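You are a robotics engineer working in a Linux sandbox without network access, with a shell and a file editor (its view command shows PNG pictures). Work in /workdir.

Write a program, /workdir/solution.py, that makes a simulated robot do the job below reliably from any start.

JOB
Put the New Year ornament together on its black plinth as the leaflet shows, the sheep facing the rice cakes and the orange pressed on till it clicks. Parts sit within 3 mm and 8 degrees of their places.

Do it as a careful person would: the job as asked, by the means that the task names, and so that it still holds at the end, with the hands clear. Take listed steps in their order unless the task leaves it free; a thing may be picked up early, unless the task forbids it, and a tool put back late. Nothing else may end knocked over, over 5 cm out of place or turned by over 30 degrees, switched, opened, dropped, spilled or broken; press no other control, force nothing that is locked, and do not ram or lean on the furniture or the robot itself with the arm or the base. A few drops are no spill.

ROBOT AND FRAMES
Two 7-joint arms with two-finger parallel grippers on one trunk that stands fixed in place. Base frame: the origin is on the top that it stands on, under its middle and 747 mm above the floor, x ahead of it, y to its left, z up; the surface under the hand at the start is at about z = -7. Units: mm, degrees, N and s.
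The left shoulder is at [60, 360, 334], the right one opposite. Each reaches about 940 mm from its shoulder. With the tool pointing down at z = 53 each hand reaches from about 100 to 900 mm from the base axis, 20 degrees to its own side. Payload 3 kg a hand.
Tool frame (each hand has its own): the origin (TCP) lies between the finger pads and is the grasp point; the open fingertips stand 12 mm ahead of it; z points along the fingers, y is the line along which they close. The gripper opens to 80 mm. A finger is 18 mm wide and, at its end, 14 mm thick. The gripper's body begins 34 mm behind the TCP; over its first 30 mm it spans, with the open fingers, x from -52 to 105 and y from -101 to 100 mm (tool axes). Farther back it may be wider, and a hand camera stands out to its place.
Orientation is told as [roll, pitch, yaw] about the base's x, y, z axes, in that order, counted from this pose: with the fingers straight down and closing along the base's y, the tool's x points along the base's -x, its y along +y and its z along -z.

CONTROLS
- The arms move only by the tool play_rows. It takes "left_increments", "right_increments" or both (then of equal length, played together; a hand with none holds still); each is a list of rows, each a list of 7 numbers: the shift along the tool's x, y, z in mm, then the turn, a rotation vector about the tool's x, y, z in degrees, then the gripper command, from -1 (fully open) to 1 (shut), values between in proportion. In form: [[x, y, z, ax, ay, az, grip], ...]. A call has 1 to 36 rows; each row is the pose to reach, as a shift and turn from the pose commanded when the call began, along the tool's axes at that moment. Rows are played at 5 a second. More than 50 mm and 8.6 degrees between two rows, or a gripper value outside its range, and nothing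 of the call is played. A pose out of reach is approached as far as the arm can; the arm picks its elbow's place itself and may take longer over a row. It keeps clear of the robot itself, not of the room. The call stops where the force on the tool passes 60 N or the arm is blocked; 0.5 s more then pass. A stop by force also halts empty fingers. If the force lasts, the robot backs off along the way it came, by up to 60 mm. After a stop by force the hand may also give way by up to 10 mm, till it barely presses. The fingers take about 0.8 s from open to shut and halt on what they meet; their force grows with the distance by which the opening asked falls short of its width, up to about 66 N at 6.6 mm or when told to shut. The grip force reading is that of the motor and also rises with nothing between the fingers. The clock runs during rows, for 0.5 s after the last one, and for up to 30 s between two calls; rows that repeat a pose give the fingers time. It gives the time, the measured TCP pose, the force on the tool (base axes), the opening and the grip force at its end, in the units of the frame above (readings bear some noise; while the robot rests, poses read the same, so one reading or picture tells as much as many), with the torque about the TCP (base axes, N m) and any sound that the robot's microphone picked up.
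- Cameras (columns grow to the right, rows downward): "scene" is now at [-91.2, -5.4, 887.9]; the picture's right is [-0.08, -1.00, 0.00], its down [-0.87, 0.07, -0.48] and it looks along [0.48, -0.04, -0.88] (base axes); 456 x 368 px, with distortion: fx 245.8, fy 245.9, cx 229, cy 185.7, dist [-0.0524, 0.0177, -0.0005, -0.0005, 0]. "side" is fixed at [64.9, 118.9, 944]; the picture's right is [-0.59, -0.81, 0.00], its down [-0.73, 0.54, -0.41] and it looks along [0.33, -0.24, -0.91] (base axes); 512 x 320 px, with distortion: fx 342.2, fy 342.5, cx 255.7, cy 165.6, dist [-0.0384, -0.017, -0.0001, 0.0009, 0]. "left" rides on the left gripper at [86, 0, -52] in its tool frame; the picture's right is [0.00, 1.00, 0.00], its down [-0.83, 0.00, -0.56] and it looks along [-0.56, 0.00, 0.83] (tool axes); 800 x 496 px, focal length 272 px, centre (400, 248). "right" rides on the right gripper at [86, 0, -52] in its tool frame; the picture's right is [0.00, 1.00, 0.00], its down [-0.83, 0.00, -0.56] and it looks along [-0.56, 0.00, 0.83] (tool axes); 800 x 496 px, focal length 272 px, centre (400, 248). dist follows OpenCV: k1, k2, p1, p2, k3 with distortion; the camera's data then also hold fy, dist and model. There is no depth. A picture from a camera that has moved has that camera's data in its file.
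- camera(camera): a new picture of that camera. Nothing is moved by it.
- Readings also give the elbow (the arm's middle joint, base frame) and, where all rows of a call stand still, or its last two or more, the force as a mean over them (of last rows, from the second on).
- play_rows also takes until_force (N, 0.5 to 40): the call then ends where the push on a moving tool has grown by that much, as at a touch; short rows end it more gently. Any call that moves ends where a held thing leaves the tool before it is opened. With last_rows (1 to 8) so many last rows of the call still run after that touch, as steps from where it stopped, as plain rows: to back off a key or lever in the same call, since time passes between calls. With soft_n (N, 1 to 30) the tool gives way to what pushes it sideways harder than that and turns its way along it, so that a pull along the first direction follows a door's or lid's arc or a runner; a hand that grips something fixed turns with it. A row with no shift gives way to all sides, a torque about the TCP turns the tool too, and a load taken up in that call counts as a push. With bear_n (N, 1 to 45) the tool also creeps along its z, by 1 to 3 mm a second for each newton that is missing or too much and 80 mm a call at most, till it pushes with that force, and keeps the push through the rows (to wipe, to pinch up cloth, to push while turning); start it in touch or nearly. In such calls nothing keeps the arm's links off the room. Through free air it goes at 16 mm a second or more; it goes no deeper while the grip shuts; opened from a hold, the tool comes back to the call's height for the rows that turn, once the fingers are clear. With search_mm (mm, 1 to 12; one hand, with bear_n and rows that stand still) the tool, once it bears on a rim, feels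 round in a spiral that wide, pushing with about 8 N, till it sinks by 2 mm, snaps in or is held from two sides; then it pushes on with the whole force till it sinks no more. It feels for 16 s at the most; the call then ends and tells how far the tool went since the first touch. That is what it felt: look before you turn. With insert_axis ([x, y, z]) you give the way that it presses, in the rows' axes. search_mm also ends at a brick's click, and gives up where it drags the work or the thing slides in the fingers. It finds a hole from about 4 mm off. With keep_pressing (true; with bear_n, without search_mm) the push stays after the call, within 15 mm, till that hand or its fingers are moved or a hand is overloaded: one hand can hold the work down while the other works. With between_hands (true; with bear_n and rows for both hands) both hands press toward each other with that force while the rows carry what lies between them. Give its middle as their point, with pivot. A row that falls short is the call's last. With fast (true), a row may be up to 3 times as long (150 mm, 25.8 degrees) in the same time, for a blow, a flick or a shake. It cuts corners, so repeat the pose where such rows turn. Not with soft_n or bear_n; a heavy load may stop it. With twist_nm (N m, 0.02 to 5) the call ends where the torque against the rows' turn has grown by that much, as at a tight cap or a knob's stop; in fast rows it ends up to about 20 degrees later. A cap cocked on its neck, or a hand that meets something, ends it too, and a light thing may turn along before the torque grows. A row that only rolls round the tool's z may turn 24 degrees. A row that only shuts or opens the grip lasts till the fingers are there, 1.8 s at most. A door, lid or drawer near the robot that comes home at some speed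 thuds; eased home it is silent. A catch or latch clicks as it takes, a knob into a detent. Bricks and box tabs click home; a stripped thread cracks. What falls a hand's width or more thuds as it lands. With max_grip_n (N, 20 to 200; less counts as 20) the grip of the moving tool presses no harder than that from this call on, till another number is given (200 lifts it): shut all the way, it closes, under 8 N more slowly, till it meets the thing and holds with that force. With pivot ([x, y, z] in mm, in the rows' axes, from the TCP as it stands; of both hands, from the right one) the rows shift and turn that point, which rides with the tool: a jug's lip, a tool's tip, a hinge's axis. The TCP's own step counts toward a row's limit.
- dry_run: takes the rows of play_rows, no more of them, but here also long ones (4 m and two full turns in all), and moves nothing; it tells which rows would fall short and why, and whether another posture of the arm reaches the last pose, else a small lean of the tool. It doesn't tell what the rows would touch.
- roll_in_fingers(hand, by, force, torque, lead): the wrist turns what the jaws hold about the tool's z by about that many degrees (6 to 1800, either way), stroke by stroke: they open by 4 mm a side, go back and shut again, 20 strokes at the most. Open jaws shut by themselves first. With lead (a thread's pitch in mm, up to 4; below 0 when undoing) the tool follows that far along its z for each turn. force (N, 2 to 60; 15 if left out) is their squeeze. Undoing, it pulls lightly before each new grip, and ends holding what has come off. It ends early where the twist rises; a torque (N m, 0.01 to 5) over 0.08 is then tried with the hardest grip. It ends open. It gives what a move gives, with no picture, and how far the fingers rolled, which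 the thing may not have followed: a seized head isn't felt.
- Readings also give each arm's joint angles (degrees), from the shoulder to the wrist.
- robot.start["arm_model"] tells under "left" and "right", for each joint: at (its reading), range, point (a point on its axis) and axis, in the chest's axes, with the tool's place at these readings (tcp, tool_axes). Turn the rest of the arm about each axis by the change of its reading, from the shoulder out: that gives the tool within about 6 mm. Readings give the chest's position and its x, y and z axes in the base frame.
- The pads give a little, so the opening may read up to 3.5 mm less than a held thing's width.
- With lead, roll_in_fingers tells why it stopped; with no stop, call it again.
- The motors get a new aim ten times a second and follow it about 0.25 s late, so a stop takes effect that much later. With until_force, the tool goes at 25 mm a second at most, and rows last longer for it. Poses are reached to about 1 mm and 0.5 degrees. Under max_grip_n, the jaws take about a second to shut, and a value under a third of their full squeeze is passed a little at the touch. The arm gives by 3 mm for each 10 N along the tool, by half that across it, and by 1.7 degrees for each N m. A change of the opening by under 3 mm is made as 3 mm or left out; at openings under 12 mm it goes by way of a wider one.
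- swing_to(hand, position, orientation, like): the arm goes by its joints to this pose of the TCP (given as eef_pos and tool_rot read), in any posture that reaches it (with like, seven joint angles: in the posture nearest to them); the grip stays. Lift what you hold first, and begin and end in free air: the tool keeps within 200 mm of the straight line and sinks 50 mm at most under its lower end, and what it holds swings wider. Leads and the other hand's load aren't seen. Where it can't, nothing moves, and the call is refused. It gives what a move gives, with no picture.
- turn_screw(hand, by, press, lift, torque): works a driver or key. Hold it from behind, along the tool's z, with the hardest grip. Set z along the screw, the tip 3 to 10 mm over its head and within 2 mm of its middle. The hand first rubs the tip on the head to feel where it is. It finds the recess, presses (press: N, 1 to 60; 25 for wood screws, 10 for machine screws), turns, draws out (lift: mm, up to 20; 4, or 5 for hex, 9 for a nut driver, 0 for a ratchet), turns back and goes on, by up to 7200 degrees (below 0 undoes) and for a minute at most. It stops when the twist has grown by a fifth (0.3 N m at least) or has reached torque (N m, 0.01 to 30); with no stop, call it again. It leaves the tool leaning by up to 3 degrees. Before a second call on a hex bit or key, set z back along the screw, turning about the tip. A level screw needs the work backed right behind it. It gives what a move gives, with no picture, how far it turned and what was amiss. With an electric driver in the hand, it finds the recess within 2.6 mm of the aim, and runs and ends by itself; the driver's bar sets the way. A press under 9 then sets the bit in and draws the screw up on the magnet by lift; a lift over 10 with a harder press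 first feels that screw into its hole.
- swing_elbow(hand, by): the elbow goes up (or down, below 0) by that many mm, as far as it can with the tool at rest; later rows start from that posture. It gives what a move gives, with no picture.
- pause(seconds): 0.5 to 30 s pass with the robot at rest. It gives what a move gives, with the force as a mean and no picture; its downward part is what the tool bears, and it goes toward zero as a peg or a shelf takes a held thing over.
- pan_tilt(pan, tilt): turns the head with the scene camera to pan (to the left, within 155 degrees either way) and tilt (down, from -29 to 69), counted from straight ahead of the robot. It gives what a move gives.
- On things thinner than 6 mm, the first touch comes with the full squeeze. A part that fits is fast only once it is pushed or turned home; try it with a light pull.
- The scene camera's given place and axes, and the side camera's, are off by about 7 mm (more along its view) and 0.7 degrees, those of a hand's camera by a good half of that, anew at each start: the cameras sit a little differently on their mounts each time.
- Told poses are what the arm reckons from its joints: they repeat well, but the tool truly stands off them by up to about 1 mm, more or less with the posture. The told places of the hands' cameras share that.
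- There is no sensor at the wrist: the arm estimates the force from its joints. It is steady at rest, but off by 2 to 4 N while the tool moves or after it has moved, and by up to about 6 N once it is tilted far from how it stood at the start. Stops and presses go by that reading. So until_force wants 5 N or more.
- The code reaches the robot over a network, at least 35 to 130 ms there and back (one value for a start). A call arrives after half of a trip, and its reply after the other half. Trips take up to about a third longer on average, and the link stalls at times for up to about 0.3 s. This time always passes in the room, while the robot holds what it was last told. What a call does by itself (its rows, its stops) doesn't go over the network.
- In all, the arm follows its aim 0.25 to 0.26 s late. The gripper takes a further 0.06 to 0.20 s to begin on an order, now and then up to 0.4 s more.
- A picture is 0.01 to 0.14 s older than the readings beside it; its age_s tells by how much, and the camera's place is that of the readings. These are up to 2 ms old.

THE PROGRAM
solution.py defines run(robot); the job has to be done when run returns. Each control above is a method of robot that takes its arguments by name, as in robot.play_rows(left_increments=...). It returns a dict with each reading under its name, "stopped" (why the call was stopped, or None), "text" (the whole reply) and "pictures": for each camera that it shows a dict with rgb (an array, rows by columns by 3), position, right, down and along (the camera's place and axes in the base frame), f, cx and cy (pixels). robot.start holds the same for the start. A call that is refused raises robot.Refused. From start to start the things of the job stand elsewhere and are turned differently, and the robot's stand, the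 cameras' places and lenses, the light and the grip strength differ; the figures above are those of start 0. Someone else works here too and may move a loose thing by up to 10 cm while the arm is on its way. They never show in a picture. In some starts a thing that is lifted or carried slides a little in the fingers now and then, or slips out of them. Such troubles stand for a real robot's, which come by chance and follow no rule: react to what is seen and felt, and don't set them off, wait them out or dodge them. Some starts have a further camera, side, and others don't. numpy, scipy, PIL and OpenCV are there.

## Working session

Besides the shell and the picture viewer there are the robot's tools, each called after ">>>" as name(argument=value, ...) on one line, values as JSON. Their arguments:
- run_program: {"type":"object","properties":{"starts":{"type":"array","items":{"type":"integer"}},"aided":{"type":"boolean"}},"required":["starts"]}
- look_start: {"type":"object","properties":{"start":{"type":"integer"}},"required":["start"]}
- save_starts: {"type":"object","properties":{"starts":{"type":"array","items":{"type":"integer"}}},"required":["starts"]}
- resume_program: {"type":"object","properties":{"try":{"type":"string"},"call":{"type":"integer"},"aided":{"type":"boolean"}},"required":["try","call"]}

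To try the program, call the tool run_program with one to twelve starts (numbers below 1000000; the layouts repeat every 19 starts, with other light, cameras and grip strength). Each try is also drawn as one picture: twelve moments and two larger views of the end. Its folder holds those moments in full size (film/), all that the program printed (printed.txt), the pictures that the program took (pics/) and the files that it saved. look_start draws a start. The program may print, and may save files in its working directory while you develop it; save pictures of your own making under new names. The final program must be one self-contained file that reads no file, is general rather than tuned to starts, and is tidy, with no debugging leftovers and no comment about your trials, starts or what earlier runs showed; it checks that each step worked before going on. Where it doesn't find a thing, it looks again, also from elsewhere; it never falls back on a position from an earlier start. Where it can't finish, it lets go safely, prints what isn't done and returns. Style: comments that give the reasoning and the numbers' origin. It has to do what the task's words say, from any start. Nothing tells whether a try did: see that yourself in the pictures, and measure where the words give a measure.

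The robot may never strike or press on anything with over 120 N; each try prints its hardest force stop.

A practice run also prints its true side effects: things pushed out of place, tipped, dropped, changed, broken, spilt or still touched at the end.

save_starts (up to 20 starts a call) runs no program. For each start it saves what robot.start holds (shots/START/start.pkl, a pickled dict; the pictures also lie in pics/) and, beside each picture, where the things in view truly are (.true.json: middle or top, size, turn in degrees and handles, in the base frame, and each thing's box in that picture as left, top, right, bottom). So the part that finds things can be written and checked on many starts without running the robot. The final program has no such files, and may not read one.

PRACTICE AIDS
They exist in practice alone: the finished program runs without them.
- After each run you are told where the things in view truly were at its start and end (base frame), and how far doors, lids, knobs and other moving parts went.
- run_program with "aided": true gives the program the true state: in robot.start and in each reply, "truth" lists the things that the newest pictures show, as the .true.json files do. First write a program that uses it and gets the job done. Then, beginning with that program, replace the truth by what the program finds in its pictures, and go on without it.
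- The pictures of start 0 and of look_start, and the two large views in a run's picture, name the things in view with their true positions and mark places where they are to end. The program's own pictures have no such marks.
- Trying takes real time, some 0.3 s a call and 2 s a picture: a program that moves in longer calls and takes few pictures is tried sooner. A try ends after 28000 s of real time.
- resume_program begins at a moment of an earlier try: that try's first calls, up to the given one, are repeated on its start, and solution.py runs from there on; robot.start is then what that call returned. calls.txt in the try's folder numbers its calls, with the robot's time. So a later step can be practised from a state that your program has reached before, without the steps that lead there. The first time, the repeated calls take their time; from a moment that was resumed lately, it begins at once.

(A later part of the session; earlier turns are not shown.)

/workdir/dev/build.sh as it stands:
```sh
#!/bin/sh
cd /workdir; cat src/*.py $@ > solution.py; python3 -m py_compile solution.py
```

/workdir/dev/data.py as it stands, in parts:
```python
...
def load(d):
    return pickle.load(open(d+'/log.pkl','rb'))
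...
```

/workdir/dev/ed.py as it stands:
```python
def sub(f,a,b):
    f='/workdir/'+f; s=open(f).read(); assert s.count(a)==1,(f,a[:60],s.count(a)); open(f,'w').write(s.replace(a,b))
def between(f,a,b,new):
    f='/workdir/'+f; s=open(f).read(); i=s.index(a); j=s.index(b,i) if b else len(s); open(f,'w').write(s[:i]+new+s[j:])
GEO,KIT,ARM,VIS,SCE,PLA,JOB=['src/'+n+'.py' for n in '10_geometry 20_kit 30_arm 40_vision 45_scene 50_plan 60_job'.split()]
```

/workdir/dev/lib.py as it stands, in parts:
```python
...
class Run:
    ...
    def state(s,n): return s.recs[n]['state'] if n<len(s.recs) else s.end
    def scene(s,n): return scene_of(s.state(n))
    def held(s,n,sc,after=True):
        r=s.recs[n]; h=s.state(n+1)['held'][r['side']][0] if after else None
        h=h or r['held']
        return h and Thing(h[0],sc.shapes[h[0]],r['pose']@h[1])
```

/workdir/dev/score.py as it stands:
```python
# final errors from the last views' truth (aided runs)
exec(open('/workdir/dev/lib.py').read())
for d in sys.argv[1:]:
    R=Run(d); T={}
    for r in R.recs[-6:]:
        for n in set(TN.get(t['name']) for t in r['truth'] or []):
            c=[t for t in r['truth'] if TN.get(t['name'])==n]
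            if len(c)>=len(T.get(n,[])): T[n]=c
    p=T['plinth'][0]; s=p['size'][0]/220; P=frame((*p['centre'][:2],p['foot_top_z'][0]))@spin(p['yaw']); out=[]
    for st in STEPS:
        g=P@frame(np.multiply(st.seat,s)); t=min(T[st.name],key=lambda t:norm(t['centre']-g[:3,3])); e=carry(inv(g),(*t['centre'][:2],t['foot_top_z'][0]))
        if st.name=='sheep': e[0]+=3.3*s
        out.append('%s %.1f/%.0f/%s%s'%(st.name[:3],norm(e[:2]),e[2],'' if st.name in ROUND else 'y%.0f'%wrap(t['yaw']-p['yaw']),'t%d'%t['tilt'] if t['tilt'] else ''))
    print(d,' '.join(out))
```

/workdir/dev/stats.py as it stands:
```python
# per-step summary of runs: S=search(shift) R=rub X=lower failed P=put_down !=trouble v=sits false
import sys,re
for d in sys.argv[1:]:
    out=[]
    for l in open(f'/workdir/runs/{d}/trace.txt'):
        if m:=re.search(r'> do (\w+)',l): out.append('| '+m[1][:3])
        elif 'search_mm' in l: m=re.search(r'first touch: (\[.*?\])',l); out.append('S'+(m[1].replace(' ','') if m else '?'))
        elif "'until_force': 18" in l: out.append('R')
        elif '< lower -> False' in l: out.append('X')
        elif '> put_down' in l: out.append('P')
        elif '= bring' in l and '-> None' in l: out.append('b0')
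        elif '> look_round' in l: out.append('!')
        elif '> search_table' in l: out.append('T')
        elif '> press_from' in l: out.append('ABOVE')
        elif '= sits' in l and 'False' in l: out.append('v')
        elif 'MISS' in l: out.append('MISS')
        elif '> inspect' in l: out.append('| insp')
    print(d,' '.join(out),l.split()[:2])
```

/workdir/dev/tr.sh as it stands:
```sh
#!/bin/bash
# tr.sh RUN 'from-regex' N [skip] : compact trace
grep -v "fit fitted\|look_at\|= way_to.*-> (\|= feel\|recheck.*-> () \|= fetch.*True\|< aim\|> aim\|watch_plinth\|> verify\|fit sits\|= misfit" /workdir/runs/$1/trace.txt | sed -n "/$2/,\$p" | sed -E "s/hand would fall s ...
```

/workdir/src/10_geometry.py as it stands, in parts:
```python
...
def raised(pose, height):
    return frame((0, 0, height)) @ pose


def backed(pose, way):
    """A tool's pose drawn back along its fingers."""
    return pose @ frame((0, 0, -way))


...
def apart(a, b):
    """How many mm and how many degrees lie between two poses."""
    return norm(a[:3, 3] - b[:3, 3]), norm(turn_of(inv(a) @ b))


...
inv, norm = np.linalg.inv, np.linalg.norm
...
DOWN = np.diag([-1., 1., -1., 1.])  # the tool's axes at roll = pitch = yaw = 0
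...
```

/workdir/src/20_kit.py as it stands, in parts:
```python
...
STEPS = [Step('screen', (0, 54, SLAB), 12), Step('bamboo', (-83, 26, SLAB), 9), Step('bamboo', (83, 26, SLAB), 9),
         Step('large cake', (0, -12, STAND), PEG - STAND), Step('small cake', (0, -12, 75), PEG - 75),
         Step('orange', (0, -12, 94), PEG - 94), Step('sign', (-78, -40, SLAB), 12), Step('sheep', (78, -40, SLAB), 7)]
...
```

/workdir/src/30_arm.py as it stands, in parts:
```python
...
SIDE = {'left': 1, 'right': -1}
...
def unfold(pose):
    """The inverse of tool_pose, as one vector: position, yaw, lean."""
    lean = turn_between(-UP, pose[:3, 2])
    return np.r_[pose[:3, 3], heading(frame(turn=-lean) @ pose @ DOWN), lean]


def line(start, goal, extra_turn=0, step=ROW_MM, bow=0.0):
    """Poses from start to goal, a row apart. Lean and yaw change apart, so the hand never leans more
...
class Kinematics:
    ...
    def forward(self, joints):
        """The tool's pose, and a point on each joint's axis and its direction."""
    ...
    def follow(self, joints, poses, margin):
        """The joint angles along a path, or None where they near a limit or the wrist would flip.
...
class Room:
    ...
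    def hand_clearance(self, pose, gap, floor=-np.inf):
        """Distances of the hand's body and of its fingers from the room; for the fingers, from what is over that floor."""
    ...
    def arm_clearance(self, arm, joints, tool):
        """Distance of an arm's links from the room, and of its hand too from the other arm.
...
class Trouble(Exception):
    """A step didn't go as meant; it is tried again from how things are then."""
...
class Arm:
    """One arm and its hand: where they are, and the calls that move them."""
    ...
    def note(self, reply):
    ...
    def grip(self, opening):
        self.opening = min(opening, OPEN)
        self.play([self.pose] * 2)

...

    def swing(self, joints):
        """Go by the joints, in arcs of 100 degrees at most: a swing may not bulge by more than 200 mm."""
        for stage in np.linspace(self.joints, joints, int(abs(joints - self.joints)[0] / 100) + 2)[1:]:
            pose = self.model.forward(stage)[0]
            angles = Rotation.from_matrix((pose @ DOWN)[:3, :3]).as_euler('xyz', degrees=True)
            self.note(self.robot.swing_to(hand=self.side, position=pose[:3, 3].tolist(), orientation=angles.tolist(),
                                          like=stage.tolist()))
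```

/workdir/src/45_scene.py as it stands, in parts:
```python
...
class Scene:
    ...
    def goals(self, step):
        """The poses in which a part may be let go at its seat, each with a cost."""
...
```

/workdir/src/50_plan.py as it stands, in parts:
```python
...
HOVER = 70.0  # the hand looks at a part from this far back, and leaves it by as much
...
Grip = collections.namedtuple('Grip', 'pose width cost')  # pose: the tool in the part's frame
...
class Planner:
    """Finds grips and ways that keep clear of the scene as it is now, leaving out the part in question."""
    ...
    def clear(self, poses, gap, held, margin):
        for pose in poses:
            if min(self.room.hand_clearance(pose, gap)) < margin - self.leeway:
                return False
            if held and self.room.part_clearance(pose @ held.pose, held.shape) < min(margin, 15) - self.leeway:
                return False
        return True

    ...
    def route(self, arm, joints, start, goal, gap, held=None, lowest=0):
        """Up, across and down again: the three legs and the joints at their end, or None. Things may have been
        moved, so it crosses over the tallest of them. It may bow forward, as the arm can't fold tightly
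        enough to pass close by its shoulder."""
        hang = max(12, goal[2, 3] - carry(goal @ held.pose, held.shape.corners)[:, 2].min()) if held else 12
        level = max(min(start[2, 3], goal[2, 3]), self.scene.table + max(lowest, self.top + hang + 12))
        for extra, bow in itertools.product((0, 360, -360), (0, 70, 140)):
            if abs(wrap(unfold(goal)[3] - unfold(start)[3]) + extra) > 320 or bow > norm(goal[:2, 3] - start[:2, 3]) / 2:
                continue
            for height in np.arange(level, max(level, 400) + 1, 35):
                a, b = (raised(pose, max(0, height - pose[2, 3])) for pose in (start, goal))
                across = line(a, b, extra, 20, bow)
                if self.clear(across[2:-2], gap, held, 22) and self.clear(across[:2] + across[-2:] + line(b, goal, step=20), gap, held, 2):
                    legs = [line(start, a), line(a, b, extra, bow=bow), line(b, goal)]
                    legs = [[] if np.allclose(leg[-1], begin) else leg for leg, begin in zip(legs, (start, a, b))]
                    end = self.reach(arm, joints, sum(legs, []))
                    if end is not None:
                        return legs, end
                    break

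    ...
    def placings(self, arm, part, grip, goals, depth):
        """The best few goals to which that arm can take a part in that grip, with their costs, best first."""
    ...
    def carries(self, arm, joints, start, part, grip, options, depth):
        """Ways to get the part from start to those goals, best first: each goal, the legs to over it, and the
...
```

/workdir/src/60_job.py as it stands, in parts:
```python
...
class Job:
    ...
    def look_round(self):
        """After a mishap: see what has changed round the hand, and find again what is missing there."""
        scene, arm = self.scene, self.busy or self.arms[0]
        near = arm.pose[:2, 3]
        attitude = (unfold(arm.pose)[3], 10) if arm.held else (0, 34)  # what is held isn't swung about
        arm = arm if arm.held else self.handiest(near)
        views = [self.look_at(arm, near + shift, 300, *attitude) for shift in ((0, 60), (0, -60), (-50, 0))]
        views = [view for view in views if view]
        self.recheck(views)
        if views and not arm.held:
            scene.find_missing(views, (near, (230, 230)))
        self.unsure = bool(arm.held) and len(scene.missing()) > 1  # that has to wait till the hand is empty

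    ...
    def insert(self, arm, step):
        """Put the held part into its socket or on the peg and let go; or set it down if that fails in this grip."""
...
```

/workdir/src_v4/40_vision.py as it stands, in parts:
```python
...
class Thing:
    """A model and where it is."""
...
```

```bash
cd /workdir && export OMP_NUM_THREADS=1 OPENBLAS_NUM_THREADS=1; cat > /tmp/q.py <<'EOF'
exec(open('/workdir/dev/lib.py').read())
st=pickle.load(open('/workdir/shots/0/start.pkl','rb')); arms=[Arm(NS(start=st),s) for s in SIDE]
R=Run('019_start27'); arm=arms[1]
for n in 93,103,113:
    sc=R.scene(n+1); h=R.state(n+1)['held']['right'][0]; held=Thing(h[0],sc.shapes[h[0]],h[1]); P=Planner(sc,leeway=1.5); grip=Grip(inv(held.pose),20.7,0)
    op=P.placings(arm,held,grip,sc.goals(STEPS[7]),6.6); print(n,[c for c,g in op],len(list(P.carries(arm,R.recs[n]['joints'],R.recs[n]['pose'],held,grip,op,6.6))))
    for c,g in sc.goals(STEPS[7]):
        tool=g@grip.pose; print('  ',np.array([P.room.hand_clearance(p,30.7,g[2,3]) for p in [backed(tool, way) for way in (0, 12, 35, HOVER)] + [raised(tool, (36.6) * k) for k in (0.3, 0.6, 1)]]).min(0))
    tool=g@grip.pose; over=raised(tool,31.6); s=R.recs[n]['pose']; a,b=(raised(p,170-p[2,3]) for p in (s,over))
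    for extra in 0,360,-360:
        path=line(s,a)+line(a,b,extra)+line(b,over)+line(over,tool)+line(tool,backed(tool,70)); tr=arm.model.follow(R.recs[n]['joints'],path,1)
        if tr: print('  ',extra,np.array([P.room.arm_clearance(arm,q,p) for q,p in zip(tr,path)])[-12:].round(),tr[-1])
EOF
python3 /tmp/q.py; grep -n "swing_to" runs/019_start16/calls.txt | awk '$1>225 && $1<245' | head; sed -n '228,236p' runs/019_start16/calls.txt; python3 - <<'EOF'
exec(open('/workdir/dev/lib.py').read())
R=Run('019_start16')
for n,r in enumerate(R.recs):
    if 222<r['call']<245: print(n,r['call'],r['side'],unfold(r['pose']),r['joints'])
EOF
```

```text
93 [np.float64(4.352363472920201), np.float64(4.396466736309211)] 0
   [-15.57   8.15]
   [-3.33  7.67]
   [1.6  7.52]
   [2.86 7.39]
   0 [91. 66. 41. 23. 13.  8. 10. 16. 21. 26. 21. 19.] [ 32.44  26.12  51.39 130.97 -35.45  51.18  89.11]
103 [np.float64(4.450378794374805), np.float64(4.477230020879205)] 0
   [-15.25   8.45]
   [-3.    7.96]
   [1.44 7.81]
   [2.45 7.67]
   0 [90. 66. 41. 24. 14.  8. 11. 17. 22. 26. 21. 20.] [ 32.31  26.21  51.48 130.86 -35.29  51.34  88.88]
113 [np.float64(4.35115596278524), np.float64(4.548458495904896)] 1
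   [-16.02   7.71]
   [-3.78  7.24]
   [1.15 7.09]
   [2.86 6.95]
   0 [91. 66. 41. 24. 13.  8. 10. 16. 21. 25. 20. 20.] [ 33.28  25.77  50.46 130.96 -34.35  50.89  88.18]
232:232 363.1 s swing_to
244:244 376.0 s swing_to
228 354.6 s camera
229 356.0 s dry_run
230 356.8 s play_rows
231 359.7 s play_rows
232 363.1 s swing_to
233 363.2 s dry_run
234 366.6 s play_rows
235 366.7 s camera
236 366.8 s dry_run
53 228 right [299.7   87.7  124.7  -58.06  12.57   8.18  -0.  ] [ 57.   12.9   4.3 138.9  31.2  24.3  91. ]
54 235 right [ 487.6  -622.4   220.5    -0.11   -0.2    33.9     0.  ] [-31.3  17.8   5.8 110.2 -15.8  83.6 -19. ]
55 238 right [ 486.9  -743.1   219.8     0.04    0.15   33.9    -0.  ] [-36.1  27.9   0.7  95.2 -19.   86.  -29. ]
56 241 right [ 438.  -681.9  220.5    0.     0.    33.9   -0. ] [-35.   15.5   1.5 113.8 -18.5  80.4 -25.5]
```

```bash
cd /workdir && export OMP_NUM_THREADS=1 OPENBLAS_NUM_THREADS=1; cat > /tmp/e1.py <<'EOF'
import sys; sys.path.insert(0,'/workdir/dev')
from ed import *
between(ARM,'    def swing(self',None,'''    def swing(self, joints):
        """Go by the joints. A swing may not bulge by more than 200 mm, so a wide or a refused one is made in halves."""
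        pose, change = self.model.forward(joints)[0], np.abs(joints - self.joints)
        angles = Rotation.from_matrix((pose @ DOWN)[:3, :3]).as_euler('xyz', degrees=True)
        try:
            if change[0] < 95:
                return self.note(self.robot.swing_to(hand=self.side, position=pose[:3, 3].tolist(),
                                                     orientation=angles.tolist(), like=joints.tolist()))
        except self.robot.Refused:
            if change.max() < 30:
                raise
        self.swing((self.joints + joints) / 2)
        self.swing(joints)
''')
sub(JOB,"        near = arm.pose[:2, 3]\n","        near = np.clip(arm.pose[:2, 3], (200, -480), (560, 480))\n")
sub(PLA,'''                if self.clear(across[2:-2], gap, held, 22) and self.clear(across[:2] + across[-2:] + line(b, goal, step=20), gap, held, 2):
''','''                ends = across[:2] + across[-2:] + line(b, goal, step=20)
                if self.clear(across[2:-2], gap, held, 22 - 4 * self.leeway) and self.clear(ends, gap, held, 2):
''')
EOF
python3 /tmp/e1.py; python3 /tmp/q.py | grep float
```

```text
93 [np.float64(4.352363472920201), np.float64(4.396466736309211)] 1
103 [np.float64(4.450378794374805), np.float64(4.477230020879205)] 1
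113 [np.float64(4.35115596278524), np.float64(4.548458495904896)] 1
```

```bash
cd /workdir && cat > /tmp/e1.py <<'EOF'
import sys; sys.path.insert(0,'/workdir/dev')
from ed import *
between(ARM,'    def swing(self',None,'''    def swing(self, joints, splits=3):
        """Go by the joints. A swing may not bulge by more than 200 mm, so a wide or a refused one is made in halves."""
        pose = self.model.forward(joints)[0]
        angles = Rotation.from_matrix((pose @ DOWN)[:3, :3]).as_euler('xyz', degrees=True)
        try:
            if abs(joints[0] - self.joints[0]) < 95 or not splits:
                self.note(self.robot.swing_to(hand=self.side, position=pose[:3, 3].tolist(),
                                              orientation=angles.tolist(), like=joints.tolist()))
                if apart(self.pose, pose)[0] > 30:
                    raise Trouble(f'the {self.side} arm did not swing through')
                return
        except self.robot.Refused:
            if not splits:
                raise
        self.swing((self.joints + joints) / 2, splits - 1)
        self.swing(joints, splits - 1)
''')
EOF
python3 /tmp/e1.py; dev/build.sh dev/trace.py; df -h /workdir | tail -1; du -sh runs
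```

```text
/dev/vda        252G  5.1G   77G   7% /
3.4G	runs
```

>>> run_program(starts=[26,30,31,32,33,34,35,36,37,38,39,40], aided=true)

```text
start 26: the program ran to its end; ended at 579 s after 383 calls; force stops 0; side effects: none; picture: runs/020_start26/film.png
truly, at the start (base frame, mm): 
truly, at the end (base frame, mm): ornament plinth middle [235.0, 12.0, 45.0], turned 171.0 degrees; large rice cake middle [237.0, 24.0, 56.0], turned 149.0 degrees; small rice cake middle [237.0, 23.0, 76.0], turned 138.0 degrees; gold screen middle [227.0, -40.0, 69.0], turned 171.0 degrees; bamboo decoration middle [311.0, -25.0, 53.0], turned 171.0 degrees; bamboo decoration middle [151.0, -1.0, 53.0], turned 171.0 degrees; greeting sign middle [316.0, 39.0, 45.0], turned 170.0 degrees; clay sheep middle [168.0, 62.0, 33.0], turned 171.0 degrees; wooden orange middle [237.0, 24.0, 97.0], turned 36.0 degrees
The ornament is together.

start 30: the program ran to its end; ended at 567 s after 382 calls; force stops 0; side effects: none; picture: runs/020_start30/film.png
truly, at the start (base frame, mm): 
truly, at the end (base frame, mm): ornament plinth middle [279.0, -51.0, 43.0], turned 83.0 degrees; large rice cake middle [291.0, -53.0, 54.0], turned -2.0 degrees; small rice cake middle [291.0, -53.0, 74.0], turned 143.0 degrees; gold screen middle [228.0, -45.0, 67.0], turned 83.0 degrees; bamboo decoration middle [264.0, 32.0, 51.0], turned 81.0 degrees; bamboo decoration middle [244.0, -128.0, 51.0], turned 83.0 degrees; greeting sign middle [309.0, -132.0, 43.0], turned 83.0 degrees; clay sheep middle [327.0, 16.0, 31.0], turned 83.0 degrees; wooden orange middle [291.0, -53.0, 96.0], turned -3.0 degrees
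The ornament is together.

start 31: the program ran to its end; ended at 583 s after 410 calls; force stops 0; side effects: none; picture: runs/020_start31/film.png
truly, at the start (base frame, mm): ornament plinth middle [260.0, -5.0, 44.0], turned -127.0 degrees; large rice cake middle [229.0, 200.0, 11.0], turned -97.0 degrees; small rice cake middle [270.0, -232.0, 9.0], turned -100.0 degrees; gold screen middle [369.0, -313.0, 56.0], turned -100.0 degrees; bamboo decoration middle [162.0, 259.0, 33.0], turned -146.0 degrees; bamboo decoration middle [329.0, -332.0, 39.0], turned -26.0 degrees; greeting sign middle [321.0, 189.0, 31.0], turned -97.0 degrees; clay sheep middle [201.0, -202.0, 13.0], turned -44.0 degrees; wooden orange middle [356.0, 328.0, 6.0], turned 24.0 degrees; ornament leaflet middle [518.0, 4.0, 127.0], turned -85.0 degrees; yuzu soap middle [578.0, 521.0, 6.0], turned -85.0 degrees; blue t-shirt middle [380.0, 499.0, 5.0], its own corners (two of the hem, then the upper outer ends) [[497.0, 533.0, 5.0], [503.0, 467.0, 2.0], [415.0, 429.0, 3.0], [405.0, 574.0, 5.0]], the middle of its top edge [504.0, 511.0, 1.0], 27% lying open; rice cake board middle [277.0, 234.0, 6.0], turned -97.0 degrees
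truly, at the end (base frame, mm): ornament plinth middle [261.0, -5.0, 44.0], turned -127.0 degrees; large rice cake middle [252.0, 2.0, 56.0], turned -17.0 degrees; small rice cake middle [252.0, 2.0, 76.0], turned 114.0 degrees; gold screen middle [302.0, -37.0, 69.0], turned -127.0 degrees; bamboo decoration middle [330.0, 43.0, 52.0], turned -126.0 degrees; bamboo decoration middle [232.0, -85.0, 52.0], turned -127.0 degrees; greeting sign middle [276.0, 79.0, 44.0], turned -128.0 degrees; clay sheep middle [185.0, -39.0, 33.0], turned -127.0 degrees; wooden orange middle [251.0, 2.0, 97.0], turned 75.0 degrees
The ornament is together.

start 32: the program ran to its end; ended at 635 s after 401 calls; force stops 0; side effects: none; picture: runs/020_start32/film.png
truly, at the start (base frame, mm): ornament plinth middle [299.0, -70.0, 44.0], turned -145.0 degrees; large rice cake middle [293.0, 112.0, 10.0], turned -89.0 degrees; small rice cake middle [294.0, -326.0, 8.0], turned -95.0 degrees; gold screen middle [402.0, -399.0, 56.0], turned -95.0 degrees; bamboo decoration middle [331.0, 275.0, 33.0], turned 3.0 degrees; bamboo decoration middle [398.0, -224.0, 33.0], turned 62.0 degrees; greeting sign middle [387.0, 114.0, 30.0], turned -89.0 degrees; clay sheep middle [268.0, -406.0, 18.0], turned -171.0 degrees; wooden orange middle [397.0, 191.0, 10.0], turned -105.0 degrees; ornament leaflet middle [565.0, -66.0, 125.0], turned -88.0 degrees; blue t-shirt middle [459.0, 430.0, 4.0], its own corners (two of the hem, then the upper outer ends) [[579.0, 455.0, 4.0], [580.0, 389.0, 1.0], [489.0, 358.0, 2.0], [490.0, 503.0, 4.0]], the middle of its top edge [584.0, 433.0, 0.0], 27% lying open; rice cake board middle [337.0, 153.0, 5.0], turned -89.0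 degrees; yuzu soap middle [658.0, 438.0, 4.0], turned -89.0 degrees; gold screen board middle [340.0, -374.0, 5.0], turned -95.0 degrees
truly, at the end (base frame, mm): ornament plinth middle [300.0, -70.0, 44.0], turned -145.0 degrees; large rice cake middle [293.0, -61.0, 56.0], turned -98.0 degrees; small rice cake middle [293.0, -61.0, 76.0], turned -13.0 degrees; gold screen middle [330.0, -114.0, 69.0], turned -145.0 degrees; bamboo decoration middle [248.0, -139.0, 52.0], turned -146.0 degrees; bamboo decoration middle [382.0, -44.0, 52.0], turned -142.0 degrees; greeting sign middle [339.0, 7.0, 44.0], turned -145.0 degrees; clay sheep middle [216.0, -81.0, 32.0], turned -145.0 degrees; wooden orange middle [293.0, -60.0, 98.0], turned 11.0 degrees
The ornament is together.

start 33: the program ran to its end; ended at 551 s after 386 calls; force stops 0; side effects: none; picture: runs/020_start33/film.png
truly, at the start (base frame, mm): 
truly, at the end (base frame, mm): ornament plinth middle [270.0, -15.0, 44.0], turned -177.0 degrees; large rice cake middle [270.0, -3.0, 55.0], turned -91.0 degrees; small rice cake middle [269.0, -3.0, 74.0], turned -125.0 degrees; gold screen middle [273.0, -64.0, 68.0], turned -177.0 degrees; bamboo decoration middle [348.0, -35.0, 52.0], turned -176.0 degrees; bamboo decoration middle [195.0, -43.0, 52.0], turned -177.0 degrees; greeting sign middle [340.0, 26.0, 44.0], turned -176.0 degrees; clay sheep middle [199.0, 19.0, 33.0], turned -177.0 degrees; wooden orange middle [269.0, -4.0, 95.0], turned -117.0 degrees
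The ornament is together.

start 34: the program ran to its end; ended at 624 s after 408 calls; force stops 0; side effects: none; picture: runs/020_start34/film.png
truly, at the start (base frame, mm): ornament plinth middle [273.0, 44.0, 50.0], turned -3.0 degrees; large rice cake middle [392.0, 205.0, 16.0], turned -1.0 degrees; small rice cake middle [304.0, -303.0, 14.0], turned -1.0 degrees; gold screen middle [370.0, -190.0, 61.0], turned -1.0 degrees; bamboo decoration middle [465.0, 285.0, 38.0], turned -149.0 degrees; bamboo decoration middle [456.0, -259.0, 38.0], turned -81.0 degrees; greeting sign middle [393.0, 299.0, 36.0], turned -1.0 degrees; clay sheep middle [232.0, -178.0, 18.0], turned -63.0 degrees; wooden orange middle [245.0, 309.0, 10.0], turned -76.0 degrees; ornament leaflet middle [575.0, 21.0, 131.0], turned -94.0 degrees; blue t-shirt middle [482.0, 507.0, 10.0], its own corners (two of the hem, then the upper outer ends) [[602.0, 529.0, 10.0], [601.0, 462.0, 7.0], [510.0, 433.0, 8.0], [515.0, 579.0, 10.0]], the middle of its top edge [606.0, 506.0, 6.0], 27% lying open; yuzu soap middle [681.0, 508.0, 10.0], turned -91.0 degrees; rice cake board middle [353.0, 250.0, 10.0], turned -1.0 degrees; gold screen board middle [349.0, -254.0, 10.0], turned -1.0 degrees
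truly, at the end (base frame, mm): ornament plinth middle [274.0, 43.0, 50.0], turned -3.0 degrees; large rice cake middle [273.0, 31.0, 61.0], turned 15.0 degrees; small rice cake middle [274.0, 31.0, 82.0], turned 124.0 degrees; gold screen middle [276.0, 96.0, 75.0], turned 177.0 degrees; bamboo decoration middle [357.0, 65.0, 58.0], turned -3.0 degrees; bamboo decoration middle [193.0, 73.0, 58.0], turned -1.0 degrees; greeting sign middle [194.0, 7.0, 50.0], turned -2.0 degrees; clay sheep middle [346.0, 0.0, 38.0], turned -3.0 degrees; wooden orange middle [273.0, 31.0, 104.0], turned -147.0 degrees
The ornament is together.

start 35: the program ran to its end; ended at 150 s after 92 calls; force stops 0; side effects: none; picture: runs/020_start35/film.png
truly, at the start (base frame, mm): ornament plinth middle [285.0, 115.0, 41.0], turned 17.0 degrees; large rice cake middle [319.0, 306.0, 9.0], turned -108.0 degrees; small rice cake middle [212.0, -63.0, 7.0], turned -109.0 degrees; gold screen middle [294.0, -154.0, 51.0], turned -109.0 degrees; bamboo decoration middle [418.0, 443.0, 30.0], turned -96.0 degrees; bamboo decoration middle [176.0, -221.0, 30.0], turned 171.0 degrees; greeting sign middle [403.0, 279.0, 28.0], turned -108.0 degrees; clay sheep middle [253.0, -114.0, 17.0], turned -56.0 degrees; wooden orange middle [496.0, 344.0, 4.0], turned -174.0 degrees; ornament leaflet middle [543.0, 74.0, 125.0], turned -107.0 degrees; rice cake board middle [370.0, 328.0, 3.0], turned -108.0 degrees; blue t-shirt middle [570.0, 565.0, 3.0], its own corners (two of the hem, then the upper outer ends) [[692.0, 557.0, 4.0], [675.0, 493.0, 1.0], [580.0, 487.0, 2.0], [619.0, 627.0, 4.0]], the middle of its top edge [690.0, 535.0, 0.0], 27% lying open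; gold screen board middle [243.0, -117.0, 3.0], turned -109.0 degrees
truly, at the end (base frame, mm): ornament plinth middle [285.0, 115.0, 41.0], turned 17.0 degrees; large rice cake middle [319.0, 306.0, 9.0], turned -108.0 degrees; small rice cake middle [212.0, -63.0, 7.0], turned -109.0 degrees; gold screen middle [294.0, -154.0, 51.0], turned -109.0 degrees; bamboo decoration middle [418.0, 443.0, 30.0], turned -96.0 degrees; bamboo decoration middle [176.0, -221.0, 30.0], turned 171.0 degrees; greeting sign middle [403.0, 279.0, 28.0], turned -108.0 degrees; clay sheep middle [253.0, -114.0, 17.0], turned -56.0 degrees; wooden orange middle [496.0, 344.0, 4.0], turned -174.0 degrees
Not done: the plinth is not where it was first seen; the screen is not in its place; the bamboo is not in its place; the bamboo is not in its place; the large cake is not in its place; the small cake is not in its place; the orange is not in its place; the sign is not in its place; the sheep is not in its place; the orange was not heard to click

start 36: the program ran to its end; ended at 627 s after 434 calls; force stops 0; side effects: none; picture: runs/020_start36/film.png
truly, at the start (base frame, mm): 
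truly, at the end (base frame, mm): ornament plinth middle [312.0, -102.0, 46.0], turned 113.0 degrees; large rice cake middle [323.0, -98.0, 57.0], turned 33.0 degrees; small rice cake middle [323.0, -98.0, 77.0], turned -20.0 degrees; gold screen middle [265.0, -123.0, 70.0], turned 113.0 degrees; bamboo decoration middle [320.0, -186.0, 54.0], turned 115.0 degrees; bamboo decoration middle [257.0, -39.0, 54.0], turned 114.0 degrees; greeting sign middle [377.0, -156.0, 46.0], turned 113.0 degrees; clay sheep middle [319.0, -21.0, 34.0], turned 113.0 degrees; wooden orange middle [323.0, -98.0, 98.0], turned -118.0 degrees
The ornament is together.

start 37: the program ran to its end; ended at 618 s after 461 calls; force stops 0; side effects: none; picture: runs/020_start37/film.png
truly, at the start (base frame, mm): ornament plinth middle [294.0, -125.0, 50.0], turned 103.0 degrees; large rice cake middle [265.0, 87.0, 17.0], turned -89.0 degrees; small rice cake middle [368.0, -344.0, 15.0], turned -85.0 degrees; gold screen middle [484.0, -396.0, 61.0], turned -85.0 degrees; bamboo decoration middle [194.0, 181.0, 39.0], turned 112.0 degrees; bamboo decoration middle [367.0, -399.0, 44.0], turned 140.0 degrees; greeting sign middle [357.0, 88.0, 36.0], turned -89.0 degrees; clay sheep middle [439.0, -443.0, 25.0], turned 31.0 degrees; wooden orange middle [301.0, 172.0, 17.0], turned 170.0 degrees; ornament leaflet middle [577.0, -71.0, 132.0], turned -77.0 degrees; gold screen board middle [420.0, -382.0, 11.0], turned -85.0 degrees; rice cake board middle [308.0, 126.0, 11.0], turned -89.0 degrees; yuzu soap middle [569.0, 450.0, 29.0], turned 109.0 degrees; blue t-shirt middle [375.0, 403.0, 11.0], its own corners (two of the hem, then the upper outer ends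) [[487.0, 452.0, 11.0], [502.0, 387.0, 8.0], [420.0, 338.0, 9.0], [391.0, 480.0, 11.0]], the middle of its top edge [497.0, 431.0, 7.0], 27% lying open
truly, at the end (base frame, mm): ornament plinth middle [294.0, -121.0, 50.0], turned 102.0 degrees; large rice cake middle [305.0, -119.0, 61.0], turned 178.0 degrees; small rice cake middle [305.0, -119.0, 81.0], turned 49.0 degrees; gold screen middle [242.0, -132.0, 75.0], turned 102.0 degrees; bamboo decoration middle [253.0, -48.0, 58.0], turned 102.0 degrees; bamboo decoration middle [286.0, -205.0, 58.0], turned 103.0 degrees; greeting sign middle [347.0, -187.0, 50.0], turned 102.0 degrees; clay sheep middle [317.0, -42.0, 38.0], turned 102.0 degrees; wooden orange middle [305.0, -119.0, 102.0], turned -133.0 degrees
The ornament is together.

start 38: the program ran to its end; ended at 553 s after 370 calls; force stops 0; side effects: none; picture: runs/020_start38/film.png
truly, at the start (base frame, mm): ornament plinth middle [352.0, -97.0, 42.0], turned 7.0 degrees; large rice cake middle [294.0, 104.0, 9.0], turned -81.0 degrees; small rice cake middle [355.0, -311.0, 8.0], turned -81.0 degrees; gold screen middle [472.0, -355.0, 53.0], turned -81.0 degrees; bamboo decoration middle [381.0, 53.0, 31.0], turned 26.0 degrees; bamboo decoration middle [520.0, -327.0, 31.0], turned -40.0 degrees; greeting sign middle [383.0, 118.0, 29.0], turned -81.0 degrees; clay sheep middle [447.0, -213.0, 12.0], turned -31.0 degrees; wooden orange middle [253.0, 240.0, 4.0], turned 164.0 degrees; ornament leaflet middle [593.0, -62.0, 126.0], turned -82.0 degrees; gold screen board middle [409.0, -346.0, 4.0], turned -81.0 degrees; rice cake board middle [330.0, 148.0, 4.0], turned -81.0 degrees; blue t-shirt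 middle [415.0, 420.0, 4.0], its own corners (two of the hem, then the upper outer ends) [[530.0, 462.0, 4.0], [540.0, 396.0, 1.0], [455.0, 353.0, 2.0], [435.0, 497.0, 4.0]], the middle of its top edge [537.0, 441.0, 0.0], 27% lying open; yuzu soap middle [611.0, 456.0, 12.0], turned -81.0 degrees
truly, at the end (base frame, mm): ornament plinth middle [352.0, -97.0, 42.0], turned 7.0 degrees; large rice cake middle [354.0, -109.0, 53.0], turned 29.0 degrees; small rice cake middle [353.0, -109.0, 72.0], turned 64.0 degrees; gold screen middle [346.0, -47.0, 66.0], turned 7.0 degrees; bamboo decoration middle [271.0, -83.0, 50.0], turned 8.0 degrees; bamboo decoration middle [427.0, -63.0, 50.0], turned 7.0 degrees; greeting sign middle [284.0, -145.0, 42.0], turned 8.0 degrees; clay sheep middle [427.0, -126.0, 31.0], turned 8.0 degrees; wooden orange middle [354.0, -109.0, 93.0], turned -39.0 degrees
The ornament is together.

start 39: the program ran to its end; ended at 631 s after 442 calls; force stops 0; side effects: none; picture: runs/020_start39/film.png
truly, at the start (base frame, mm): ornament plinth middle [216.0, 79.0, 49.0], turned 108.0 degrees; large rice cake middle [253.0, 262.0, 15.0], turned -80.0 degrees; small rice cake middle [308.0, -135.0, 13.0], turned -84.0 degrees; gold screen middle [428.0, -187.0, 60.0], turned -84.0 degrees; bamboo decoration middle [292.0, 419.0, 37.0], turned 133.0 degrees; bamboo decoration middle [485.0, -222.0, 37.0], turned -58.0 degrees; greeting sign middle [345.0, 279.0, 35.0], turned -80.0 degrees; clay sheep middle [374.0, -138.0, 23.0], turned 100.0 degrees; wooden orange middle [327.0, 208.0, 9.0], turned 9.0 degrees; ornament leaflet middle [553.0, 100.0, 130.0], turned -82.0 degrees; blue t-shirt middle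 [368.0, 582.0, 9.0], its own corners (two of the hem, then the upper outer ends) [[482.0, 627.0, 9.0], [493.0, 561.0, 6.0], [409.0, 516.0, 7.0], [386.0, 659.0, 9.0]], the middle of its top edge [490.0, 606.0, 5.0], 27% lying open; gold screen board middle [362.0, -174.0, 9.0], turned -84.0 degrees; yuzu soap middle [563.0, 622.0, 9.0], turned -80.0 degrees; rice cake board middle [289.0, 309.0, 9.0], turned -80.0 degrees
truly, at the end (base frame, mm): ornament plinth middle [216.0, 79.0, 49.0], turned 108.0 degrees; large rice cake middle [228.0, 83.0, 60.0], turned 16.0 degrees; small rice cake middle [228.0, 83.0, 81.0], turned -15.0 degrees; gold screen middle [166.0, 63.0, 74.0], turned 108.0 degrees; bamboo decoration middle [166.0, 149.0, 57.0], turned 107.0 degrees; bamboo decoration middle [217.0, -7.0, 57.0], turned 109.0 degrees; greeting sign middle [277.0, 18.0, 49.0], turned 107.0 degrees; clay sheep middle [230.0, 162.0, 37.0], turned 108.0 degrees; wooden orange middle [227.0, 82.0, 103.0], turned 78.0 degrees
small cake: the small cake does not sit in its place
The ornament is together.

start 40: the program ran to its end; ended at 1363 s after 1139 calls; force stops 0; side effects: none; picture: runs/020_start40/film.png
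truly, at the start (base frame, mm): ornament plinth middle [288.0, -88.0, 44.0], turned 165.0 degrees; large rice cake middle [312.0, 132.0, 10.0], turned -105.0 degrees; small rice cake middle [262.0, -328.0, 8.0], turned -77.0 degrees; gold screen middle [385.0, -365.0, 55.0], turned -77.0 degrees; bamboo decoration middle [258.0, 258.0, 33.0], turned 109.0 degrees; bamboo decoration middle [445.0, -495.0, 9.0], turned -168.0 degrees; greeting sign middle [402.0, 108.0, 30.0], turned -105.0 degrees; clay sheep middle [293.0, -253.0, 13.0], turned 52.0 degrees; wooden orange middle [342.0, 45.0, 5.0], turned 48.0 degrees; ornament leaflet middle [571.0, -103.0, 126.0], turned -93.0 degrees; blue t-shirt middle [504.0, 406.0, 4.0], its own corners (two of the hem, then the upper outer ends) [[625.0, 424.0, 5.0], [621.0, 357.0, 2.0], [529.0, 332.0, 3.0], [539.0, 477.0, 5.0]], the middle of its top edge [628.0, 401.0, 1.0], 27% lying open; rice cake board middle [365.0, 158.0, 5.0], turned -105.0 degrees; yuzu soap middle [703.0, 400.0, 5.0], turned -93.0 degrees; gold screen board middle [319.0, -360.0, 5.0], turned -77.0 degrees
truly, at the end (base frame, mm): ornament plinth middle [288.0, -88.0, 44.0], turned 165.0 degrees; large rice cake middle [291.0, -77.0, 55.0], turned -92.0 degrees; small rice cake middle [291.0, -76.0, 76.0], turned 131.0 degrees; gold screen middle [275.0, -139.0, 69.0], turned -15.0 degrees; bamboo decoration middle [360.0, -133.0, 52.0], turned 165.0 degrees; bamboo decoration middle [203.0, -91.0, 52.0], turned 164.0 degrees; greeting sign middle [371.0, -69.0, 44.0], turned 165.0 degrees; clay sheep middle [227.0, -31.0, 32.0], turned 165.0 degrees; wooden orange middle [291.0, -76.0, 97.0], turned 46.0 degrees
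screen: there is no place to set the screen down
screen: there is no place to set the screen down
screen: the screen would not go in from this grip
screen: the screen is not where it was
small cake: the small cake is turned another way than it seemed
sign: the sheep has been moved
The ornament is together.
```

```bash
cd /workdir && export OMP_NUM_THREADS=1 OPENBLAS_NUM_THREADS=1; python3 dev/score.py $(cd runs; ls -d 020* | grep -v 35); python3 dev/stats.py $(cd runs; ls -d 020*) | cut -c1-220 | head -30; W=170 dev/tr.sh 020_start35 'survey' 30
```

```text
020_start26 scr 0.2/1/y0 bam 0.6/1/y0 bam 0.7/1/y0 lar 0.5/0/ sma 0.6/0/ ora 0.5/1/ sig 0.4/1/y-1 she 1.3/1/y0
020_start30 scr 1.2/1/y0 bam 0.1/1/y0 bam 0.3/1/y-2 lar 0.7/0/ sma 0.7/0/ ora 0.7/1/ sig 1.1/1/y0 she 0.6/1/y0
020_start31 scr 0.9/-0/y0 bam 1.2/-0/y1 bam 1.0/-0/y0 lar 0.3/-0/ sma 0.3/0/ ora 0.7/1/ sig 0.6/-0/y-1 she 1.6/-0/y0
020_start32 scr 0.7/-1/y0 bam 0.2/-1/y3 bam 0.9/-1/y-1 lar 0.8/-1/ sma 0.8/-0/ ora 0.3/-0/ sig 1.6/-1/y0 she 1.2/-1/y0
020_start33 scr 0.9/1/y0 bam 0.3/1/y1 bam 0.2/1/y0 lar 1.1/0/ sma 1.0/1/ ora 0.4/0/ sig 0.4/1/y1 she 0.8/1/y0
020_start34 scr 0.9/-1/y-180 bam 0.2/-1/y2 bam 0.8/-1/y0 lar 0.4/-1/ sma 0.6/-0/ ora 0.4/-0/ sig 0.9/-1/y1 she 0.5/-1/y0
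020_start36 scr 1.1/-0/y0 bam 0.6/-0/y2 bam 1.1/-0/y1 lar 0.6/-0/ sma 0.6/-0/ ora 0.6/0/ sig 0.2/-0/y0 she 0.5/-0/y0
020_start37 scr 1.1/-0/y0 bam 0.6/-0/y1 bam 0.1/-0/y0 lar 0.5/-0/ sma 0.5/-0/ ora 0.5/0/ sig 0.6/-0/y0t1 she 0.6/-0/y0
020_start38 scr 0.5/0/y0 bam 0.9/0/y1 bam 0.5/0/y0 lar 1.0/0/ sma 0.9/0/ ora 1.0/1/ sig 1.7/0/y1 she 0.7/0/y1
020_start39 scr 0.8/-1/y0 bam 0.2/-1/y1 bam 0.3/-1/y-1 lar 0.8/-0/ sma 0.8/0/ ora 0.7/0/ sig 0.3/-1/y-1 she 1.1/-1/y0
020_start40 scr 0.7/0/y-180 bam 0.6/0/y0 bam 0.6/0/y-1 lar 0.3/0/ sma 0.7/1/ ora 0.7/1/ sig 1.2/0/y0 she 0.7/0/y0
020_start26 | scr | bam | bam | lar | sma | ora S[0.1,0.4,0.1] R MISS | sig | she | insp ['379', '108']
020_start30 | scr | bam | bam | lar | sma | ora ABOVE | sig | she | insp ['376', '100']
020_start31 | scr | bam | bam | lar | sma | ora S[-1.6,1.8,-11.3] | sig | she R | insp ['406', '90']
020_start32 | scr | bam | bam | lar | sma | ora S[-2.3,1.2,-10.0] | sig | she P | insp ['397', '188']
020_start33 | scr | bam | bam | lar | sma | ora T | sig | she | insp ['382', '102']
020_start34 | scr | bam | bam | lar | sma | ora ABOVE | sig | she | insp | insp ['404', '100']
020_start35  ['88', '42']
020_start36 | scr | bam | bam | lar | sma | ora | sig | she P | insp ['430', '186']
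020_start37 | scr R | bam | bam R MISS | lar R | sma | ora | sig X | she | insp ['457', '116']
020_start38 | scr | bam | bam | lar | sma | ora | sig | she | insp ['366', '91']
020_start39 | scr | bam | bam P | lar | sma R ! | ora | sig | she | insp ['438', '158']
020_start40 | scr X X X P X ! X X X P R R R R X ! X X X P R R R R R R MISS ! ! X | bam | bam P | lar | sma ! | ora | sig ! | she ! | insp ['1134', '321']
 0 0 > survey
 15 1 = find leaflet map -> (0.92, leaflet[ 538.3 70.3 -8.9 -0.1 0.4 -106.9]) 
 15 1 > calibrate left (view0, view1)
 15 7 = find plinth map -> (0.30, plinth[279.6 110.4 -4.9 0.3 0.3 16.8]) 
 22 8 = way_to left [249.6 140.5 153.9 -45 0 0 0 ] -> None 
 22 8 = way_to left [210 180.1 236.9 -45 0 0 0 ] -> None 
 28 12 ! calibrate the plinth is not where it was first seen
 35 12 > calibrate left (view5, view6)
 35 18 = find plinth map -> (0.32, plinth[279.5 109.4 -4.9 -0.3 0.3 17.5]) 
 42 18 = way_to left [249.4 140 153.9 -45 0 0 0 ] -> None 
 42 18 = way_to left [209.8 179.6 236.9 -45 0 0 0 ] -> None 
 48 22 ! calibrate the plinth is not where it was first seen
 55 22 > calibrate left (view10, view11)
 55 28 = find plinth map -> (0.31, plinth[278.8 110.4 -5.1 0.2 0.4 17 ]) 
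 62 28 = way_to left [248.9 140.5 153.9 -45 0 0 0 ] -> None 
 62 28 = way_to left [209.3 180.1 236.9 -45 0 0 0 ] -> None 
 68 32 ! calibrate the plinth is not where it was first seen
 75 32 > calibrate left (view15, view16)
 75 38 = find plinth map -> (0.33, plinth[278.9 110.1 -5 -0.1 0.4 17.2]) 
 82 39 = way_to left [249 140.5 153.9 -45 0 0 0 ] -> None 
 82 39 = way_to left [209.4 180.1 236.9 -45 0 0 0 ] -> None 
 88 42 ! calibrate the plinth is not where it was first seen
 88 42 ! survey the plinth is not where it was first seen
 88 42 > finish
```

```bash
cd /workdir && export OMP_NUM_THREADS=1 OPENBLAS_NUM_THREADS=1; sed -n 1,165p src/40_vision.py
```

```text
# ---------------------------------------------------------------- seeing
# A thing is measured by laying its model's edges on the edges in pictures of the hands' cameras.

LEAST, TYPICAL, MOST = np.array(list(PAINTS.values()), np.float32).transpose(2, 0, 1)
VIVID = [list(PAINTS).index(paint) for paint in ('red', 'orange', 'gold', 'green', 'white')]
BLUR = np.float32([0.06, 0.1, 0.2])  # how softly a paint's range ends, in each of its measures


def likeness(tones, paint):
    """1 where a colour lies in the paint's range, falling to 0 outside it."""
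    excess = np.maximum(np.maximum(LEAST[paint] - tones, tones - MOST[paint]), 0) / BLUR
    return np.exp(-0.5 * (excess ** 2).sum(-1))


class Thing:
    """A model and where it is."""

    def __init__(self, name, shape, pose):
        self.name, self.shape, self.pose = name, shape, pose

    def at(self, pose):
        return Thing(self.name, self.shape, pose)

    @property
    def middle(self):
        return carry(self.pose, self.shape.middle)

    @property
    def bottom(self):
        return carry(self.pose, self.shape.corners)[:, 2].min()

    def distance(self, other):
        """How far it is from another thing; below 0 where it reaches into that."""
        return other.shape.distance(carry(inv(other.pose) @ self.pose, self.shape.cloud[::5])).min()

    def cast(self, origin, rays):
        back = inv(self.pose)
        return self.shape.cast(carry(back, origin), rays @ back[:3, :3].T)


class View:
    """A picture from a hand's camera."""

    def __init__(self, picture, arm):
        self.arm, self.tool, self.told = arm, arm.pose, frame(picture['position'])
        self.told[:3, :3] = Rotation.from_matrix(np.c_[picture['right'], picture['down'], picture['along']]).as_matrix()
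        self.focal, self.centre = picture['f'], np.array([picture['cx'], picture['cy']]) - 0.5
        self.rgb = picture['rgb'].astype(np.float32)
        # Paper, fingers and cakes are white, so the palest tenth of the picture shows its colour cast.
        colours = self.rgb[::3, ::3].reshape(-1, 3)
        colours = colours[colours.max(1) <= max(249, np.median(colours.max(1)))]
        self.white = np.median(colours[colours.min(1) >= np.percentile(colours.min(1), 90)], 0) + 1
        self.fingers = [Thing('finger', FINGER, self.tool @ finger) for finger in finger_frames(arm.gap)]
        self.held = [arm.held.at(self.tool @ arm.held.pose)] if arm.held else []

    @property
    def pose(self):
        return self.told @ self.arm.mount_error

    def project(self, points):
        local = carry(inv(self.pose), points)
        return self.centre + self.focal * local[..., :2] / np.maximum(local[..., 2:], 1)

    def rays(self, pixels):
        return np.c_[(pixels - self.centre) / self.focal, np.ones(len(pixels))] @ self.pose[:3, :3].T

    def shows(self, pixels, margin=4):
        return (np.abs(pixels - self.centre) < self.centre - margin).all(-1)

    def colours(self, pixels):
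        return cv2.remap(self.rgb, pixels.astype(np.float32), None, cv2.INTER_LINEAR)

    def tones(self, colours):
        """The measures in which PAINTS are told; the 0.08 keeps the grain of dark places down."""
        return np.log(colours / self.white + 0.08) @ np.float32([[1, 0, 0.5], [-1, 1, 0.5], [0, -1, 0]])

    def hidden(self, points, others):
        """Which points lie behind the fingers, what they hold or the other things."""
        eye, hidden = self.pose[:3, 3], np.zeros(len(points), bool)
        rays = points - eye
        lengths = norm(rays, axis=1)
        for other in self.fingers + self.held + list(others):
            to = other.middle - eye
            near = ~hidden & (norm(np.cross(rays, to), axis=1) < other.shape.radius * lengths)
            if near.any():
                hidden[near] = (1 - other.cast(eye, rays[near])[0]) * lengths[near] > 0.3
        return hidden


def outline(thing, eye, focal, spacing, wanted=None):
    """Points on the edges of a thing that show from the eye, spacing pixels apart; for each a step of one
    pixel across the edge, and the paints before and behind that step."""
    shape, back = thing.shape, inv(thing.pose)
    edges, origin = shape.edges, carry(back, eye)
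    first, second = edges[:, 6:9] @ origin + edges[:, 9] > 0, edges[:, 10:13] @ origin + edges[:, 13] > 0
    sharp = (edges[:, 6:9] * edges[:, 10:13]).sum(1) < 0.5  # gentler creases are shaded smoothly
    edges = edges[(first != second) | first & sharp]
    a, b = carry(thing.pose, edges[:, :3]) - eye, carry(thing.pose, edges[:, 3:6]) - eye
    across = np.cross(a, b)
    lengths = focal * norm(across, axis=1) / (norm(a, axis=1) * norm(b, axis=1))
    marks = np.arange(spacing / 2, lengths.sum(), spacing)
    k = np.searchsorted(np.cumsum(lengths), marks)
    rays = a[k] + ((np.cumsum(lengths)[k] - marks) / lengths[k])[:, None] * (b - a)[k]
    steps = across[k] * (norm(rays, axis=1) / norm(across[k], axis=1) / focal)[:, None]
    keep = np.flatnonzero(wanted(eye + rays)) if wanted else np.arange(len(rays))
    keep = keep[(1 - thing.cast(eye, rays[keep])[0]) * norm(rays[keep], axis=1) < 0.3]
    rays, steps = rays[keep], steps[keep]
    far, piece, face = [r.reshape(2, -1) for r in thing.cast(eye, np.vstack([rays - 0.7 * steps, rays + 0.7 * steps]))]
    paints, normals = np.where(np.isfinite(far), shape.paints[piece], 0), shape.planes[face, :3]
    jump = np.abs(np.diff(np.minimum(far, 9), axis=0))[0] * norm(rays, axis=1) > 4
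    real = (paints[0] != paints[1]) | (paints[0] > 0) & (jump | ((normals[0] * normals[1]).sum(1) < 0.5))
    return eye + rays[real], steps[real], paints[:, real]


class Edges:
    """A thing's outline in one view, with the offset and the strength of the picture's edge at each point."""

    def __init__(self, thing, view, reach, others=(), spacing=3):
        points, steps, paints = outline(thing, view.pose[:3, 3], view.focal, spacing,
                                        lambda points: view.shows(view.project(points)))
        clear = ~(view.hidden(points - 3 * steps, others) | view.hidden(points + 3 * steps, others))
        self.view, self.points, paints = view, points[clear], paints[:, clear]
        pixels = view.project(self.points)
        along = view.project(self.points + 0.01 * np.cross(self.points - view.pose[:3, 3], steps[clear])) - pixels
        along /= norm(along, axis=1)[:, None]
        self.normals = along @ [[0, -1], [1, 0]]
        self.counts = np.where(paints[0] == paints[1], 0.4, 1.0)  # a crease shows only in a lucky light
        self.offsets = self.strengths = np.zeros(0)
        if not len(pixels):
            return
        self.counts /= cKDTree(pixels).query_ball_point(pixels, spacing / 3, return_length=True)  # edges may coincide
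        offsets = np.arange(-reach - 1.5, reach + 1.6, 0.5)
        lines = pixels[:, None] + offsets[:, None] * self.normals[:, None]
        strips = [view.colours(lines + side * along[:, None]) for side in (-1, 0, 1)]
        colours = sum(strips) / 3
        change, sideways = norm(colours[:, 2:] - colours[:, :-2], axis=2), norm(strips[2] - strips[0], axis=2)[:, 3:-3]
        before, here, after = change[:, 1:-3], change[:, 2:-2], change[:, 3:-1]
        tones = view.tones(colours)
        # An edge counts if it is distinct, runs the right way, and has the right paints on its two sides.
        least = 4 + 0.05 * norm(colours[:, 3:-3], axis=2)
        strength = here ** 2 / (here ** 2 + least ** 2 + 0.6 * sideways ** 2) * (here >= before) * (here > after)
        seen, expected = (tones[:, 6:] - tones[:, :-6]) / BLUR, (TYPICAL[paints[1]] - TYPICAL[paints[0]]) / BLUR
        agreement = (seen * expected[:, None]).sum(2) / (norm(seen, axis=2) * norm(expected, axis=1)[:, None] + 1e-6)
        sure = np.clip(norm(expected, axis=1) / 2 - 0.5, 0, 1)[:, None]
        strength *= 1 - sure * np.clip(0.6 - 1.2 * agreement, 0, 1)
        strength *= (0.6 + 0.4 * likeness(tones[:, :-6], paints[0, :, None])) * (0.6 + 0.4 * likeness(tones[:, 6:], paints[1, :, None]))
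        offsets = offsets[3:-3] + 0.25 * (before - after) / np.minimum(before - 2 * here + after, -1e-6)
        best = np.arange(len(pixels)), (strength * np.exp(-(np.minimum(np.abs(offsets), 99) / reach) ** 2)).argmax(1)
        self.strengths = strength[best]
        self.offsets = np.where(self.strengths > 0, offsets[best], 0)
        # The models are good to about 0.15 mm. Errors along an outline hang together, so many points
        # tell little more than twenty.
        noise = np.hypot(0.15 + reach / 15, 0.15 * view.focal / norm(self.points - view.pose[:3, 3], axis=1))
        self.weights = self.strengths * self.counts / (1 + (self.offsets / (0.3 + reach / 4)) ** 2) ** 2
        self.weights *= 20 / (20 + len(pixels)) / noise ** 2

    def slopes(self):
        """How far the offsets move with a shift of each point (base axes), and with the camera's pose."""
        local = carry(inv(self.view.pose), self.points)
        slopes = self.view.focal / local[:, 2:] * np.c_[self.normals, -(self.normals * local[:, :2]).sum(1) / local[:, 2]]
        return slopes @ self.view.pose[:3, :3].T, -np.c_[slopes, np.radians(np.cross(local, slopes))]
```

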